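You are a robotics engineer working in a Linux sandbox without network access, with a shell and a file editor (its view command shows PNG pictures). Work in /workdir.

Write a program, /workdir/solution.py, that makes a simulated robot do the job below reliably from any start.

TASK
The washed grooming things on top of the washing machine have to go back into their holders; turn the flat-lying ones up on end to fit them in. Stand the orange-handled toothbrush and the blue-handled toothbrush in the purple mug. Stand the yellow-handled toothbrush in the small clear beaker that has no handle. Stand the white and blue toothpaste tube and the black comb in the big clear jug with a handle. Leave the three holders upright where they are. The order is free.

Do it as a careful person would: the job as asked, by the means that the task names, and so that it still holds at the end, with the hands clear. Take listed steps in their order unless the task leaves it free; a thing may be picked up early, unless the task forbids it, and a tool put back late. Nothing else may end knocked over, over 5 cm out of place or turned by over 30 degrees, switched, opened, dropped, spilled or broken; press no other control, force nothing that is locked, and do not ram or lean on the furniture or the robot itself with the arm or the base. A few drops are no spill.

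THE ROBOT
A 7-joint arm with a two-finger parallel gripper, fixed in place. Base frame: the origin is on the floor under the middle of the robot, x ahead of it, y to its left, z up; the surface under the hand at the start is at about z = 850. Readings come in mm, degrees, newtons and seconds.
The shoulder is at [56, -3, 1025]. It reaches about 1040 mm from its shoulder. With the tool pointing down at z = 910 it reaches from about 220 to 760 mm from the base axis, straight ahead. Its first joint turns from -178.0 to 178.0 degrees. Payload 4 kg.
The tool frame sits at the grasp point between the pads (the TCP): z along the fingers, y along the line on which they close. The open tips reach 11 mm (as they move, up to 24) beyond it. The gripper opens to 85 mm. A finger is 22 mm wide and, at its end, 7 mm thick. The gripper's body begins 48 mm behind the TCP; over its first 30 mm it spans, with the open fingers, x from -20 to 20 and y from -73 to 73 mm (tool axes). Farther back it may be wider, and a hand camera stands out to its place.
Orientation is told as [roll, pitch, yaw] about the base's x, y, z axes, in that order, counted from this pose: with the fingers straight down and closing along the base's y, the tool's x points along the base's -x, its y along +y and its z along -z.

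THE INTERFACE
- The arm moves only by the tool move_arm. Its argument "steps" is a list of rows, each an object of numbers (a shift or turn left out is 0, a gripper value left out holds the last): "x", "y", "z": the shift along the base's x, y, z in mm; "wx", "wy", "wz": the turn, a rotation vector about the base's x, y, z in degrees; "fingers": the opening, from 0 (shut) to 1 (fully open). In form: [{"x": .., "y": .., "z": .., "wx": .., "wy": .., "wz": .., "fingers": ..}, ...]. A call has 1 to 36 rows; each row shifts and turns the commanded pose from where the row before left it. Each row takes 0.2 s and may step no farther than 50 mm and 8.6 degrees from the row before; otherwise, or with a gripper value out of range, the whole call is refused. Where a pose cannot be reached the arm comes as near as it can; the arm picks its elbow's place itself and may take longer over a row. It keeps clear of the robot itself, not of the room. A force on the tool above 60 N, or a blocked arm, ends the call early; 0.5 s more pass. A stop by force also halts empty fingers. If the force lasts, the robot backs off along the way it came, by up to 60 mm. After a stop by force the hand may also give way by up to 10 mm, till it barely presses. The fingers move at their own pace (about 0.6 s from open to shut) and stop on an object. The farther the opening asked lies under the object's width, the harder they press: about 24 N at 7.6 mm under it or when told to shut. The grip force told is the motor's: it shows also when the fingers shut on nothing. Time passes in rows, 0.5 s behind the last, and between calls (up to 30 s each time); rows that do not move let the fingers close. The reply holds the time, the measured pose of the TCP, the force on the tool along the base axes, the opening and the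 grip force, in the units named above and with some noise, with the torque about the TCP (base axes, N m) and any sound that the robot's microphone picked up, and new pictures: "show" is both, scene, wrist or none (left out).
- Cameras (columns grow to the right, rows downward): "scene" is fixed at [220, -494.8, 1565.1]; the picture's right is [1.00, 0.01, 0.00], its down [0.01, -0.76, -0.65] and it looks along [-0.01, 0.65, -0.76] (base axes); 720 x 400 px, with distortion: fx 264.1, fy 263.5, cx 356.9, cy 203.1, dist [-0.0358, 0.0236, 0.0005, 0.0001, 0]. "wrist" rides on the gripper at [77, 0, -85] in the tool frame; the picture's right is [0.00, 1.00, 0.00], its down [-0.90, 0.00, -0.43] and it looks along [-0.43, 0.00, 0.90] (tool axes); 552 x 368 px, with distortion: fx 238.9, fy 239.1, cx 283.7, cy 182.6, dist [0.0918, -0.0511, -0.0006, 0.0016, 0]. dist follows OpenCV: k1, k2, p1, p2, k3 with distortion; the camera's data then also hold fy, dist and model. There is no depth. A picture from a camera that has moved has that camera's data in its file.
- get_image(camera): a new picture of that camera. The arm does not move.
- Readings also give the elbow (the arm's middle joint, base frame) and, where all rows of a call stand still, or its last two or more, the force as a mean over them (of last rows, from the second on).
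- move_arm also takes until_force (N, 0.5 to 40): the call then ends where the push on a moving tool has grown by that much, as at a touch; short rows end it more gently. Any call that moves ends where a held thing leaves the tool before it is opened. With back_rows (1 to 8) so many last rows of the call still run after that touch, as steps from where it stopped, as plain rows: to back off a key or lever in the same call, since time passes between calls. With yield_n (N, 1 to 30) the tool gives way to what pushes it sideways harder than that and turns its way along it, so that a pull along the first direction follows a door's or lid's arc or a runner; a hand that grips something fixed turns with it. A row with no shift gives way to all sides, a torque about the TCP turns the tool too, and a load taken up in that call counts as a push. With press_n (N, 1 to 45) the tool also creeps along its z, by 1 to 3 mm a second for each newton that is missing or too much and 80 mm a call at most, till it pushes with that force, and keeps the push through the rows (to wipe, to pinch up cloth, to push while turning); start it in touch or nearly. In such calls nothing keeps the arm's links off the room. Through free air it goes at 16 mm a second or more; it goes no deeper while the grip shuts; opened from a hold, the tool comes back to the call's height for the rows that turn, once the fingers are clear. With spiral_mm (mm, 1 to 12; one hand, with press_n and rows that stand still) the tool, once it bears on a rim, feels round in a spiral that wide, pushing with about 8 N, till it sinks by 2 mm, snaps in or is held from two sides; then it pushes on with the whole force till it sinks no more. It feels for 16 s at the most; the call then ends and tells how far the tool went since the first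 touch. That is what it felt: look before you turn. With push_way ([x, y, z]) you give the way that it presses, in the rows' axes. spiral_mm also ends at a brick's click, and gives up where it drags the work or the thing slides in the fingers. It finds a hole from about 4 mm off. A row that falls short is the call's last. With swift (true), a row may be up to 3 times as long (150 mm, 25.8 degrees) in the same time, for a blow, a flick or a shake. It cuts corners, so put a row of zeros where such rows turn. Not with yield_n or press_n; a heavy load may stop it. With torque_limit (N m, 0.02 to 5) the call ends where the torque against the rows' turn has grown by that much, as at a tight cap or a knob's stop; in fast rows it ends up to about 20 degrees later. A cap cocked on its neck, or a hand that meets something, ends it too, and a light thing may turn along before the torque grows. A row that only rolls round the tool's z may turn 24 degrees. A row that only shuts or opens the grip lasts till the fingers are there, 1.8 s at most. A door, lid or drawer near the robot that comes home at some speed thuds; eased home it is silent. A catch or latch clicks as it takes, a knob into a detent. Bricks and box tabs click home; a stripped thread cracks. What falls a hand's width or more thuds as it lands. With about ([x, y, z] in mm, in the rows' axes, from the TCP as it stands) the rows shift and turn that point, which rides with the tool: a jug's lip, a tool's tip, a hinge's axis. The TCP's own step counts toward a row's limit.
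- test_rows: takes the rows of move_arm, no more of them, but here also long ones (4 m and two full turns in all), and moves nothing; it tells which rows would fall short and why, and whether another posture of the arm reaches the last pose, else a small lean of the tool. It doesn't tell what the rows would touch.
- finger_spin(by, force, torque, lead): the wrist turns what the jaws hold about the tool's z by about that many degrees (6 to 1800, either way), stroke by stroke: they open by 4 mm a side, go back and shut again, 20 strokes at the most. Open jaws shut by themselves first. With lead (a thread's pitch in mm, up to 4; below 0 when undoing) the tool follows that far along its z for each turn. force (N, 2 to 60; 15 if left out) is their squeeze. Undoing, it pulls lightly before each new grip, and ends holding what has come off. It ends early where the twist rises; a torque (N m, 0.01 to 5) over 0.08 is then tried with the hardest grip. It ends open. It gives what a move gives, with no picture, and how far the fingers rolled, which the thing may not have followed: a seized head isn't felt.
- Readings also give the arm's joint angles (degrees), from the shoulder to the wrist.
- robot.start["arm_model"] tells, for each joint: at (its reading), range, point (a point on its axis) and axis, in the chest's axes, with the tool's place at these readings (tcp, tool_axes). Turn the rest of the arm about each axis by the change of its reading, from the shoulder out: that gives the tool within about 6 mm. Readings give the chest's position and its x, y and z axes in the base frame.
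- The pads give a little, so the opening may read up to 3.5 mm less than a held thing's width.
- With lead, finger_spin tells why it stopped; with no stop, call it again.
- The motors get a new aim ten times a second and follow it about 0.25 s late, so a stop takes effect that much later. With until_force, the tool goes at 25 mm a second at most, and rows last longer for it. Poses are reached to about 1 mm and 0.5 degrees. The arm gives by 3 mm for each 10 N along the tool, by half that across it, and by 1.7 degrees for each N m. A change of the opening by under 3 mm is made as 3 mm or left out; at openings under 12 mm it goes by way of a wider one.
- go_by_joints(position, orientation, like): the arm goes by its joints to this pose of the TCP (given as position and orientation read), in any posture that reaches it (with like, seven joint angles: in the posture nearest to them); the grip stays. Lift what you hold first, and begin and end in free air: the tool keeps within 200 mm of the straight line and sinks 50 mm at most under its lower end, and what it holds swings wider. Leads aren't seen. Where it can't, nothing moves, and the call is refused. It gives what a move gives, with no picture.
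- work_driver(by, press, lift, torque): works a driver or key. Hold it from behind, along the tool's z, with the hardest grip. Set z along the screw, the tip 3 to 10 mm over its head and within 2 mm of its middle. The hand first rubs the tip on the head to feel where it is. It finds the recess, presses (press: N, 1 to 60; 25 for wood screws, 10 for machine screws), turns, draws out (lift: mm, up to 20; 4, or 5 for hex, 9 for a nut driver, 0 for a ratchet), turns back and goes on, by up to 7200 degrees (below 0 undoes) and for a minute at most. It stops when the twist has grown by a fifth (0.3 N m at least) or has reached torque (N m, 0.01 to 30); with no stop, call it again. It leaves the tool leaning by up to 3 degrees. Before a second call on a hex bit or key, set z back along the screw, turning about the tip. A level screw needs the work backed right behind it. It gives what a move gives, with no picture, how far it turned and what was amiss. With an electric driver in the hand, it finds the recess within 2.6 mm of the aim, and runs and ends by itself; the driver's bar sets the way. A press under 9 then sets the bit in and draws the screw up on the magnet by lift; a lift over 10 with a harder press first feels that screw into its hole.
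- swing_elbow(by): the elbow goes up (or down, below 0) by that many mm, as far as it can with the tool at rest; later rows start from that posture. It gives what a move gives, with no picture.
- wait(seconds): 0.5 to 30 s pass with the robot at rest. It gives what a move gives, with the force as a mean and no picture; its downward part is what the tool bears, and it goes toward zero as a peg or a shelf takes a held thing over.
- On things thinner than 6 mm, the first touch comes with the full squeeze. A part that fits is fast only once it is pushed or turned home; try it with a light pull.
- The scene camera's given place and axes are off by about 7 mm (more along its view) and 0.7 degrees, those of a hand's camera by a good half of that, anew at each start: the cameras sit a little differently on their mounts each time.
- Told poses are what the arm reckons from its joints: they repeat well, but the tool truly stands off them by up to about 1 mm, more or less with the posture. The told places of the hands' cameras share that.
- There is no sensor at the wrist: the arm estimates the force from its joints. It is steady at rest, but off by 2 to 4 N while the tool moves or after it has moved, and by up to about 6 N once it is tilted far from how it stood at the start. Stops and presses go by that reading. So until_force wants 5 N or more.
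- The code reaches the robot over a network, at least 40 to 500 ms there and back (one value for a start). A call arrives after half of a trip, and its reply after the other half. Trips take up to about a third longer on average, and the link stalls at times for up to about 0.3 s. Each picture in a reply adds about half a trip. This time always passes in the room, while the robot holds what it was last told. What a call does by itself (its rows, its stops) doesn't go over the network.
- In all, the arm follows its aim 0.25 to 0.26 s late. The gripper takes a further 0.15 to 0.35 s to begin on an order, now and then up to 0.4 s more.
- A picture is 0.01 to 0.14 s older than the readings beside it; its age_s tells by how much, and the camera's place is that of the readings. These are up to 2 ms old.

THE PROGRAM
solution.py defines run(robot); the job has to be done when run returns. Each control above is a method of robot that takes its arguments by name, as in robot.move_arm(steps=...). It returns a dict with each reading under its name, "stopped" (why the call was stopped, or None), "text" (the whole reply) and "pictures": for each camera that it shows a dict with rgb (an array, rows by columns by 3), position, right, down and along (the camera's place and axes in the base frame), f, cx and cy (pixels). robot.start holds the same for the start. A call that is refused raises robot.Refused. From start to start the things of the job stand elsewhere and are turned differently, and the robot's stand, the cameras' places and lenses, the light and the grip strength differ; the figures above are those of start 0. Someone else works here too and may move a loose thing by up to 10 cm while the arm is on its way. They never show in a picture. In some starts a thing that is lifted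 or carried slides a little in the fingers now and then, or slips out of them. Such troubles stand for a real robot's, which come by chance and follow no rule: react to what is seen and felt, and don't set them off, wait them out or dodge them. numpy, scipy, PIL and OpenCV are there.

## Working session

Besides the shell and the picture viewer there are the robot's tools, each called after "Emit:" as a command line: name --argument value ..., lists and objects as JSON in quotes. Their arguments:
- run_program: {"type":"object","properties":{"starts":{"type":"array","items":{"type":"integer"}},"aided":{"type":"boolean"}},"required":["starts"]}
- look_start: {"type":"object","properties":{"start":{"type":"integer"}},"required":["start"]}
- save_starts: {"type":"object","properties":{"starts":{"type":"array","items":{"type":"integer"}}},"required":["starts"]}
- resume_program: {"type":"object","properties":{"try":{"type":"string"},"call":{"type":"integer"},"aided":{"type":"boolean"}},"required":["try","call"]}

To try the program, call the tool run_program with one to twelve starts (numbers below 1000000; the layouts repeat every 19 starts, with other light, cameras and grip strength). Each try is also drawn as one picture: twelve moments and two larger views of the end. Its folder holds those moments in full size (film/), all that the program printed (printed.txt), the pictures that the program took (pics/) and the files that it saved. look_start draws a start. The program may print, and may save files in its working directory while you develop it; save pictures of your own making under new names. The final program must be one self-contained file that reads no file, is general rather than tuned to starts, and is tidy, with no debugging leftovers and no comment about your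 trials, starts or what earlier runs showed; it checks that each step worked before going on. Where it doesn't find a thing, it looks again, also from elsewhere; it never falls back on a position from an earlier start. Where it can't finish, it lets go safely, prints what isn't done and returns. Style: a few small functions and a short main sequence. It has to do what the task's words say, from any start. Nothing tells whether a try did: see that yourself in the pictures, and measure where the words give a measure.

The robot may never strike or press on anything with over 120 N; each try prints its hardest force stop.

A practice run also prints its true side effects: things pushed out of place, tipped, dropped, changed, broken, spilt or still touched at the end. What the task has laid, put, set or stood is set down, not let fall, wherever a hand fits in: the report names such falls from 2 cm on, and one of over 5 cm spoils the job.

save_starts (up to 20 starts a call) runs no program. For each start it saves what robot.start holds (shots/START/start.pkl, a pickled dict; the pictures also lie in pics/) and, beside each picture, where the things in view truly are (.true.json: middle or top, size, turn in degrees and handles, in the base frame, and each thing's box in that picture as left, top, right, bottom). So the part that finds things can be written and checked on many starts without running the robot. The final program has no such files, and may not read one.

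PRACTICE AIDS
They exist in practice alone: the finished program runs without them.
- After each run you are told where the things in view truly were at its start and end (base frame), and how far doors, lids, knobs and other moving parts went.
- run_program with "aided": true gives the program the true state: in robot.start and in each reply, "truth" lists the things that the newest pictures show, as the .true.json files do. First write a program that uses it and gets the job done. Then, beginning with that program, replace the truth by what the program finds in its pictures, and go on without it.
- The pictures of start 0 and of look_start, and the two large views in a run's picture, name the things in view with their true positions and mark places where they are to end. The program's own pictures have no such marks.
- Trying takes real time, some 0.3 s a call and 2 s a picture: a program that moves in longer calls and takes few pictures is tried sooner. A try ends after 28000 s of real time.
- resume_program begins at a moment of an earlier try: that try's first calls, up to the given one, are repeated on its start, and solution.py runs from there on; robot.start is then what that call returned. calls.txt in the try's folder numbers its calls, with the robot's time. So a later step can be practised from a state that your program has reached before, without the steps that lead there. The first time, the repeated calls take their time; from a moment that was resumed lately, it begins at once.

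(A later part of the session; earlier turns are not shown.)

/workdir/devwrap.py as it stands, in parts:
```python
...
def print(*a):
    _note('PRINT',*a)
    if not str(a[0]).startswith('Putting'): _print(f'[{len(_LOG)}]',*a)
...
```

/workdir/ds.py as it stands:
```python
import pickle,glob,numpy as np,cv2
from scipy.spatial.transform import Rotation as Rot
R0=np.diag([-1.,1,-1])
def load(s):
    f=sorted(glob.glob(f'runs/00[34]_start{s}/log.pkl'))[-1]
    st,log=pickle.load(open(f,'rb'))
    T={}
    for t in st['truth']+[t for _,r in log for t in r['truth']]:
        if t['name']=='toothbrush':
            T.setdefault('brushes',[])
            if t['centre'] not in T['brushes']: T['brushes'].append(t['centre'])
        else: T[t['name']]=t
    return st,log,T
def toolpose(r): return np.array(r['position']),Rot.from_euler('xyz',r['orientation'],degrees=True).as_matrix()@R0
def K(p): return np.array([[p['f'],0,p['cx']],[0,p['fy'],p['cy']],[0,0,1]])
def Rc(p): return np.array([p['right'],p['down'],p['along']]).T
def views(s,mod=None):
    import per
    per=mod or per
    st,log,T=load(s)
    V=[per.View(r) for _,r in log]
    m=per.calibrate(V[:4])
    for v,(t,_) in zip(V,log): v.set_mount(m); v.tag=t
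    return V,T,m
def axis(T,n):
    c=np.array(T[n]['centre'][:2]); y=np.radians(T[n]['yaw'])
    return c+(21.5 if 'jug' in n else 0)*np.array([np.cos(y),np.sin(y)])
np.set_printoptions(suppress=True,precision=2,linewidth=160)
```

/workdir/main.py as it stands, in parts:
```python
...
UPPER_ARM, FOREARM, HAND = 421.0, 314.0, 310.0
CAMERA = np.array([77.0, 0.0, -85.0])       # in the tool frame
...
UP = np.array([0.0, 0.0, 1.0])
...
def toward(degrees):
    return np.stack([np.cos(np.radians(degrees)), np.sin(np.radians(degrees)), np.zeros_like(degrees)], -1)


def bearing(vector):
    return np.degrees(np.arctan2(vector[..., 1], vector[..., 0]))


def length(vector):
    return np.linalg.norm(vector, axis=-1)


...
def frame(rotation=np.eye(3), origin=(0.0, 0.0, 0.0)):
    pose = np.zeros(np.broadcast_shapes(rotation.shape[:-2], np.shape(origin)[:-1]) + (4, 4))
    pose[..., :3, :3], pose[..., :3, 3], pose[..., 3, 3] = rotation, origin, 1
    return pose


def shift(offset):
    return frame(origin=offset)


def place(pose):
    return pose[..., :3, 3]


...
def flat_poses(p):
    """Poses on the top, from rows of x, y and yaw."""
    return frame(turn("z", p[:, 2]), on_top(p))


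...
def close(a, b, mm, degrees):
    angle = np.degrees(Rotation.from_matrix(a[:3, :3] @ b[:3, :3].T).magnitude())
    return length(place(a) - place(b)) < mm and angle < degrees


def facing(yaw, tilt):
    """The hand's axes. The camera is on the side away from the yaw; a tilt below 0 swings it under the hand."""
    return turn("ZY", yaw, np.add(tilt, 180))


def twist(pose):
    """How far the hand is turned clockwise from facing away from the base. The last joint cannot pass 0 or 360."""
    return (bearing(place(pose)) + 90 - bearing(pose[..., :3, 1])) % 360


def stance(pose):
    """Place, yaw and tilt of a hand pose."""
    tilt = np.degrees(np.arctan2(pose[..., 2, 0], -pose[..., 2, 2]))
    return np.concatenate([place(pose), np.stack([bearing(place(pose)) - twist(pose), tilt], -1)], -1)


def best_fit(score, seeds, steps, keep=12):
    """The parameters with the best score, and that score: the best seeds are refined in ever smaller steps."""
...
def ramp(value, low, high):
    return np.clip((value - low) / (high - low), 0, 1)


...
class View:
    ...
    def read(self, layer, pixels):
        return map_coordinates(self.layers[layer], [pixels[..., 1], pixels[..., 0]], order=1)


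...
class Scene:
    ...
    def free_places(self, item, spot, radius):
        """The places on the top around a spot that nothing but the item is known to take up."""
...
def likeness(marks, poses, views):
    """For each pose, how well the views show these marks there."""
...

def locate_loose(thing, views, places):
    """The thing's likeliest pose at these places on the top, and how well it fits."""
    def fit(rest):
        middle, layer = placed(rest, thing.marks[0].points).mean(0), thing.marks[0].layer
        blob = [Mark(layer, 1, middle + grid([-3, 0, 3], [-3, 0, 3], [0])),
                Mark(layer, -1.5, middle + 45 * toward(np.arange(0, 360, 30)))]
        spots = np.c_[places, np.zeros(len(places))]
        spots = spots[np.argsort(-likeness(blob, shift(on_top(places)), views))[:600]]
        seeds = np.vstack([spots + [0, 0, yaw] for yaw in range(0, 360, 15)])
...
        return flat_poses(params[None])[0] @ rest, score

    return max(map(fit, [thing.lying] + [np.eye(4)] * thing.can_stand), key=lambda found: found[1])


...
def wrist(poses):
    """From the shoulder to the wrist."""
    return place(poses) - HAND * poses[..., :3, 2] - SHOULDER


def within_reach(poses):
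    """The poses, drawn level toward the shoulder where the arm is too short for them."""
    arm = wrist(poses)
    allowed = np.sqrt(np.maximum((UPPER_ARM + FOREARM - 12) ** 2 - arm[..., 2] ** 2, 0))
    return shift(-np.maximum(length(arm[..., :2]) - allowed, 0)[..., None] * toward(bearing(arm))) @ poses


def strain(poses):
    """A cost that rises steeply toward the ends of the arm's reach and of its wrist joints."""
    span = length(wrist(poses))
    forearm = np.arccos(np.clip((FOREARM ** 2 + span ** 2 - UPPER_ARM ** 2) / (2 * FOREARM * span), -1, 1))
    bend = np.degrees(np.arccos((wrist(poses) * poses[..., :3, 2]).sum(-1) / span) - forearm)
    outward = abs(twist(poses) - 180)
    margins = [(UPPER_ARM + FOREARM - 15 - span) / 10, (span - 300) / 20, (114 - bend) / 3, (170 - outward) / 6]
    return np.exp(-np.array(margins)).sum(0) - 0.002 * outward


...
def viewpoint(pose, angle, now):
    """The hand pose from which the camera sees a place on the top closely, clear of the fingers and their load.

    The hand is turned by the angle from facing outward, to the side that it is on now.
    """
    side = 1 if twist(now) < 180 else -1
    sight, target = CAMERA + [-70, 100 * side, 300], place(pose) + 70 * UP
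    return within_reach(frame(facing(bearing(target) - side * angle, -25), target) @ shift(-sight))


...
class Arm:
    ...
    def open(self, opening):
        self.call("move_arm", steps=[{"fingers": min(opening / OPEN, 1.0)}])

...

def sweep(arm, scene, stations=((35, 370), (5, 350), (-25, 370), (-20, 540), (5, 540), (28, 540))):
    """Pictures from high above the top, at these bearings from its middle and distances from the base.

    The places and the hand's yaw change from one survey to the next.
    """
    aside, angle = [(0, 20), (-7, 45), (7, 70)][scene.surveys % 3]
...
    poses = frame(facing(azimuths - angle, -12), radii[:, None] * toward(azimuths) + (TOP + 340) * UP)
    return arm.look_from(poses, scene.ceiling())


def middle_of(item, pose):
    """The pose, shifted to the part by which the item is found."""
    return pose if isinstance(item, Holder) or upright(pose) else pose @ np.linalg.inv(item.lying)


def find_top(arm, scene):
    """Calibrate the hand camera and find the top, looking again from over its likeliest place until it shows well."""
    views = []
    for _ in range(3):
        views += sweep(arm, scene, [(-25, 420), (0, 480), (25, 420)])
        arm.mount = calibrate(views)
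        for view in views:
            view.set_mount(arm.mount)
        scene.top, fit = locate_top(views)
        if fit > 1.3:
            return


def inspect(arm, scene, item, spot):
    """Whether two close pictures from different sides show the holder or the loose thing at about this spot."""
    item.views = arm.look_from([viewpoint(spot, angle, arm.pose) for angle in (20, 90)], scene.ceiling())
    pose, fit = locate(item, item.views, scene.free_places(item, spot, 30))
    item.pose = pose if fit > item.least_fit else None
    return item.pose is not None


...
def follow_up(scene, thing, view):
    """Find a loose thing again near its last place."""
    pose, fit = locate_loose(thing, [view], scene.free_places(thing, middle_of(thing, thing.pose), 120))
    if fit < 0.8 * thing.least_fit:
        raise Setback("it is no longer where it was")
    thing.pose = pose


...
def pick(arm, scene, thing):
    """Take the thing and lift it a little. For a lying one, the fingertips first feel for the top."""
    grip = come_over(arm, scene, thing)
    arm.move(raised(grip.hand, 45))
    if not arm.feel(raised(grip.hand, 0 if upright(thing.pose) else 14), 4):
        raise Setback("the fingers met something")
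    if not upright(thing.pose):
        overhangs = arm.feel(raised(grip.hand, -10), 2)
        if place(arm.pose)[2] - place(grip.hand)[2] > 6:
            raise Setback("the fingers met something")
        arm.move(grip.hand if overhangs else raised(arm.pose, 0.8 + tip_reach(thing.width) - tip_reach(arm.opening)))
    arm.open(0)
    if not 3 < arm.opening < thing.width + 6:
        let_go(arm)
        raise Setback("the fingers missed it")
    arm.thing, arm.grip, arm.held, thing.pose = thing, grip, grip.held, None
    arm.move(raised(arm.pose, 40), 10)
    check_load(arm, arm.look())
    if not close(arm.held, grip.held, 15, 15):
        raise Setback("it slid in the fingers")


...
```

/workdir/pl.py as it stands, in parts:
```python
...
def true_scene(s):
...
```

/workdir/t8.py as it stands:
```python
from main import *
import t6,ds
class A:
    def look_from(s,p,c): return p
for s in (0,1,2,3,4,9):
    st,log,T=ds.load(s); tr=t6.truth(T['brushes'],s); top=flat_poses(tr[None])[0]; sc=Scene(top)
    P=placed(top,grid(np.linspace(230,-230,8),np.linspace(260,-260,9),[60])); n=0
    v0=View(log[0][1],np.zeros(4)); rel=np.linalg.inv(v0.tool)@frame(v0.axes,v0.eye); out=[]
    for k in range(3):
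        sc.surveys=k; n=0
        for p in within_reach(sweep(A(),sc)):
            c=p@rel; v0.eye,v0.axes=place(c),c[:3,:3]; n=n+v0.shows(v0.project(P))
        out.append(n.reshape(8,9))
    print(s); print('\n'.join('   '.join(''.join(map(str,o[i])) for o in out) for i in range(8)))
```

View /workdir/v/m.png

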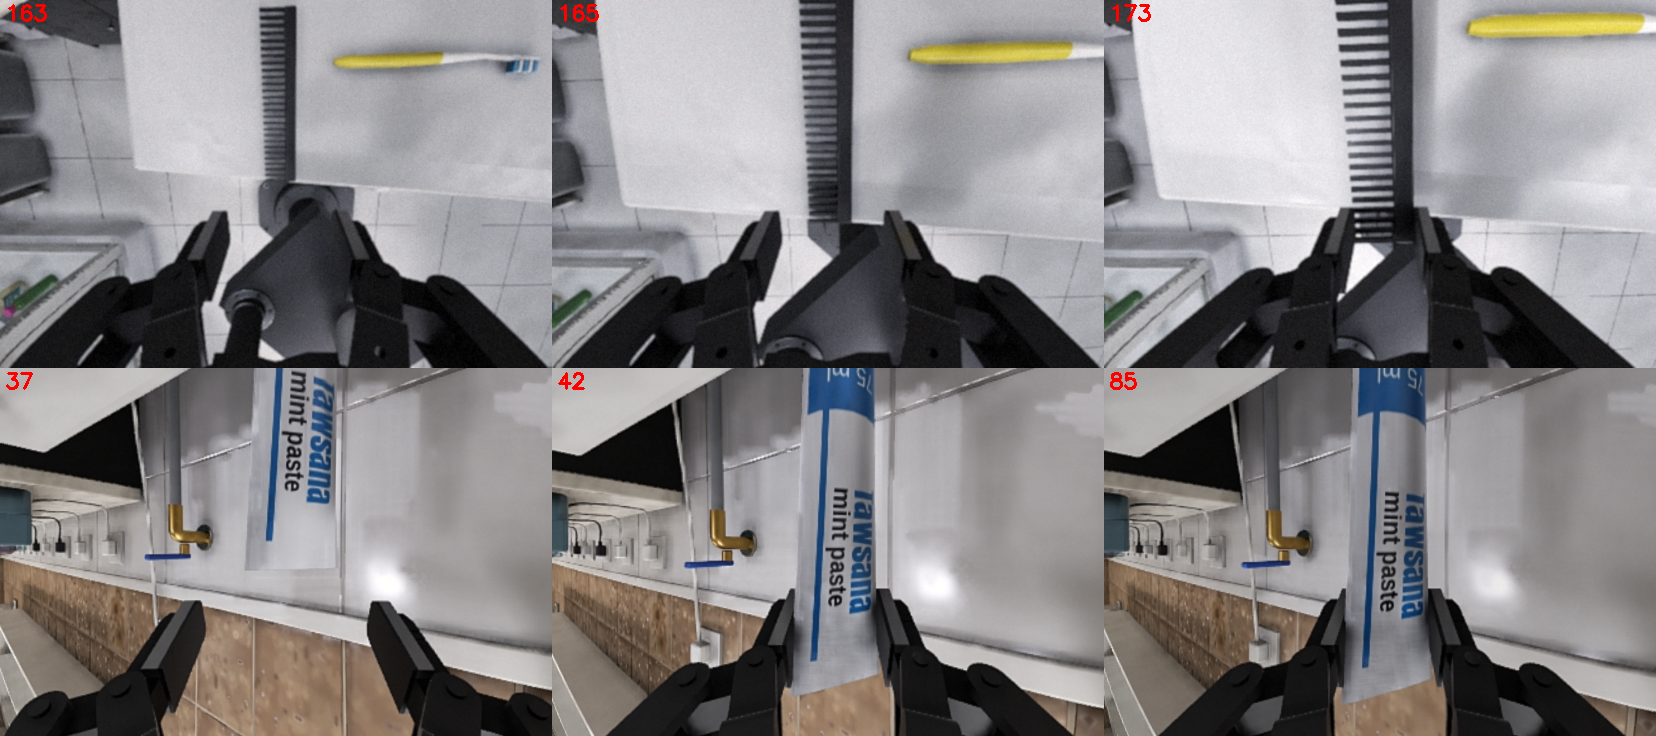

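```bash
cd /workdir && python3 - <<'E'
s=open('main.py').read()
def rep(a,b,n=1):
    global s
    assert s.count(a)==n,(a,s.count(a))
    s=s.replace(a,b)
rep('''    """The poses, drawn level toward the shoulder where the arm is too short for them."""
    arm = wrist(poses)
    allowed = np.sqrt(np.maximum((UPPER_ARM + FOREARM - 12) ** 2 - arm[..., 2] ** 2, 0))
    return shift(-np.maximum(length(arm[..., :2]) - allowed, 0)[..., None] * toward(bearing(arm))) @ poses
''','''    """The poses, shifted level to where the arm is long enough for them and its elbow need not lean back."""
    arm = wrist(poses)
    out, height = length(arm[..., :2]), arm[..., 2]
    least = np.sqrt(np.maximum((FOREARM + 45) ** 2 - (height - UPPER_ARM) ** 2, 0))
    most = np.sqrt(np.maximum((UPPER_ARM + FOREARM - 12) ** 2 - height ** 2, 0))
    return shift((np.clip(out, least, most) - out)[..., None] * toward(bearing(arm))) @ poses
''')
rep('''    outward = abs(twist(poses) - 180)
    margins = [(UPPER_ARM + FOREARM - 15 - span) / 10, (span - 300) / 20, (114 - bend) / 3, (170 - outward) / 6]
''','''    elbow_room, outward = length(wrist(poses) - UPPER_ARM * UP) - FOREARM, abs(twist(poses) - 180)
    margins = [(UPPER_ARM + FOREARM - 15 - span) / 10, (span - 300) / 20, (elbow_room - 35) / 15,
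               (114 - bend) / 3, (170 - outward) / 6]
''')
rep('''    sight, target = CAMERA + [-70, 100 * side, 300], place(pose) + 70 * UP
    return within_reach(frame(facing(bearing(target) - side * angle, -25), target) @ shift(-sight))
''','''    sight, target, tilts = CAMERA + [-70, 100 * side, 300], place(pose) + 70 * UP, np.arange(-25, 6, 5)
    poses = frame(facing(bearing(target) - side * angle, tilts), target) @ shift(-sight)
    return poses[np.argmin(length(place(within_reach(poses)) - place(poses)) + tilts)]
''')
rep("for angle in (20, 90)]","for angle in (25, 90)]")
rep('''def sweep(arm, scene, stations=((35, 370), (5, 350), (-25, 370), (-20, 540), (5, 540), (28, 540))):
    """Pictures from high above the top, at these bearings from its middle and distances from the base.
''','''def sweep(arm, scene, stations=((30, 420, 0), (2, 430, 0), (-26, 440, 0), (-20, 540, -12), (5, 540, -12), (28, 540, -12))):
    """Pictures from high above the top, at stations given by bearing from its middle, distance from the base and tilt.
''')
rep('''    azimuths, radii = (np.array(stations) + [bearing(place(scene.top)) + aside, 0]).T
    poses = frame(facing(azimuths - angle, -12), radii''','''    azimuths, radii, tilts = (np.array(stations) + [bearing(place(scene.top)) + aside, 0, 0]).T
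    poses = frame(facing(azimuths - angle, tilts), radii''')
rep("[(-25, 420), (0, 480), (25, 420)]","[(-25, 480, -10), (0, 480, -10), (25, 480, -10)]")
rep('''def locate_loose(thing, views, places):
    """The thing's likeliest pose at these places on the top, and how well it fits."""
    def fit(rest):
''','''def locate_loose(thing, views, places, trust=0.0):
    """The thing's likeliest pose at these places on the top, and how well it fits. The first place gains the trust."""
    def fit(rest):
        def score(p):
            return likeness(thing.marks, flat_poses(p) @ rest, views) - trust * ramp(length(p[:, :2] - places[0]), 2, 12)

''')
rep('''        params, score = best_fit(lambda p: likeness(thing.marks, flat_poses(p) @ rest, views), seeds, [4, 4, 6], keep=30)
        return flat_poses(params[None])[0] @ rest, score''','''        params, value = best_fit(score, seeds, [4, 4, 6], keep=30)
        return flat_poses(params[None])[0] @ rest, value''')
rep('''    pose, fit = locate_loose(thing, [view], scene.free_places(thing, middle_of(thing, thing.pose), 120))
    if fit < 0.8 * thing.least_fit:''','''    pose, fit = locate_loose(thing, [view], scene.free_places(thing, middle_of(thing, thing.pose), 120), trust=0.15)
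    if fit < 0.7 * thing.least_fit:''')
rep("close(arm.held, grip.held, 15, 15)","close(arm.held, grip.held, 40, 20)")
open('main.py','w').write(s)
E
sed -i 's/rel=np.linalg/rel=np.linalg/' t8.py; python3 t8.py | head -27; python3 - <<'E'
from main import *
import pl
for s in (9,10,12,1,6,11):
    sc=pl.true_scene(s)
    for h in sc.holders:
        o=[]
        for now in (frame(facing(-40,0),[400,0,0]),frame(facing(40,0),[400,0,0])):
          for a in (25,55,90):
            p=viewpoint(h.pose,a,now); o.append(f"tw{twist(p):.0f} t{stance(p)[4]:.0f} d{length(place(within_reach(p))-place(p)):.0f} s{strain(within_reach(p)):.0f}")
        print(s,h.name[:3],round(length(place(h.pose)[:2])),' | '.join(o))
E
```

```text
0
221333321   024222324   233223343
332455432   134433244   243234443
333555543   144443544   344434444
444555543   134445544   344455444
444466643   333445455   344445444
444555554   233343455   344445443
333345454   223334565   234445544
222223333   111333545   233444544
1
222243321   124222223   233223334
333455442   124432334   234323453
333455542   144443544   344434444
444555533   134445544   344455444
444466643   333445555   344445444
344556554   233344455   334454443
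333355554   123344555   234445543
222223324   111334565   233445543
2
333254443   124432324   234323443
333455443   144443344   344434444
444555533   134445644   344456444
444455653   334445555   344455544
445556553   233444455   344455443
333455554   223344455   234455543
222233344   112334564   233445553
112223323   111233445   223456544
9 mug 780 tw20 t-25 d0 s-0 | tw56 t-25 d0 s-0 | tw97 t-25 d69 s3 | tw340 t-25 d0 s-0 | tw304 t-25 d0 s-0 | tw263 t-25 d43 s2
9 jug 683 tw19 t-25 d0 s-0 | tw56 t-25 d0 s-0 | tw98 t-25 d0 s0 | tw341 t-25 d0 s-0 | tw304 t-25 d0 s-0 | tw262 t-25 d0 s-0
9 bea 457 tw13 t-5 d0 s1 | tw46 t-0 d0 s0 | tw103 t-25 d0 s-0 | tw347 t-5 d0 s0 | tw314 t-0 d0 s-0 | tw257 t-25 d0 s-0
10 mug 621 tw18 t-20 d0 s0 | tw56 t-25 d0 s-0 | tw99 t-25 d0 s-0 | tw342 t-20 d0 s0 | tw304 t-25 d0 s-0 | tw261 t-25 d0 s-0
10 jug 656 tw19 t-25 d0 s0 | tw56 t-25 d0 s-0 | tw99 t-25 d0 s-0 | tw341 t-25 d0 s0 | tw304 t-25 d0 s-0 | tw261 t-25 d0 s-0
10 bea 469 tw13 t-5 d0 s1 | tw46 t-0 d0 s0 | tw103 t-25 d0 s-0 | tw347 t-5 d0 s0 | tw314 t-0 d0 s-0 | tw257 t-25 d0 s-0
12 mug 623 tw18 t-20 d0 s0 | tw56 t-25 d0 s-0 | tw99 t-25 d0 s-0 | tw342 t-20 d0 s0 | tw304 t-25 d0 s-0 | tw261 t-25 d0 s-0
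12 jug 758 tw20 t-25 d0 s-0 | tw56 t-25 d0 s-0 | tw97 t-25 d36 s3 | tw340 t-25 d0 s-0 | tw304 t-25 d0 s-0 | tw263 t-25 d17 s2
12 bea 454 tw12 t-0 d0 s0 | tw44 t5 d0 s-0 | tw103 t-25 d0 s-0 | tw347 t-5 d0 s1 | tw315 t-0 d0 s0 | tw257 t-25 d0 s0
1 mug 767 tw20 t-25 d0 s-0 | tw56 t-25 d0 s-0 | tw97 t-25 d54 s3 | tw340 t-25 d0 s-0 | tw304 t-25 d0 s-0 | tw263 t-25 d29 s2
1 jug 766 tw20 t-25 d0 s-0 | tw56 t-25 d0 s-0 | tw97 t-25 d38 s2 | tw340 t-25 d0 s-0 | tw304 t-25 d0 s-0 | tw263 t-25 d23 s2
1 bea 561 tw17 t-15 d0 s0 | tw57 t-25 d0 s-0 | tw100 t-25 d0 s-0 | tw343 t-15 d0 s0 | tw305 t-20 d4 s0 | tw260 t-25 d0 s-0
6 mug 745 tw20 t-25 d0 s-0 | tw56 t-25 d0 s-0 | tw97 t-25 d34 s3 | tw340 t-25 d0 s-0 | tw304 t-25 d0 s-0 | tw263 t-25 d8 s2
6 jug 805 tw20 t-25 d0 s-0 | tw56 t-25 d0 s-0 | tw97 t-25 d73 s2 | tw340 t-25 d0 s-0 | tw304 t-25 d0 s-0 | tw263 t-25 d60 s2
6 bea 680 tw19 t-25 d0 s-0 | tw56 t-25 d0 s-0 | tw98 t-25 d0 s2 | tw341 t-25 d0 s-0 | tw304 t-25 d0 s-0 | tw262 t-25 d0 s-0
11 mug 596 tw18 t-20 d4 s0 | tw56 t-25 d0 s-0 | tw100 t-25 d0 s-0 | tw342 t-20 d0 s0 | tw304 t-25 d0 s0 | tw260 t-25 d0 s-0
11 jug 767 tw20 t-25 d0 s-0 | tw56 t-25 d0 s-0 | tw97 t-25 d39 s2 | tw340 t-25 d0 s-0 | tw304 t-25 d0 s-0 | tw263 t-25 d24 s2
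11 bea 822 tw21 t-25 d0 s-0 | tw56 t-25 d0 s0 | tw97 t-25 d121 s2 | tw339 t-25 d0 s-0 | tw304 t-25 d0 s-0 | tw263 t-25 d92 s2
```

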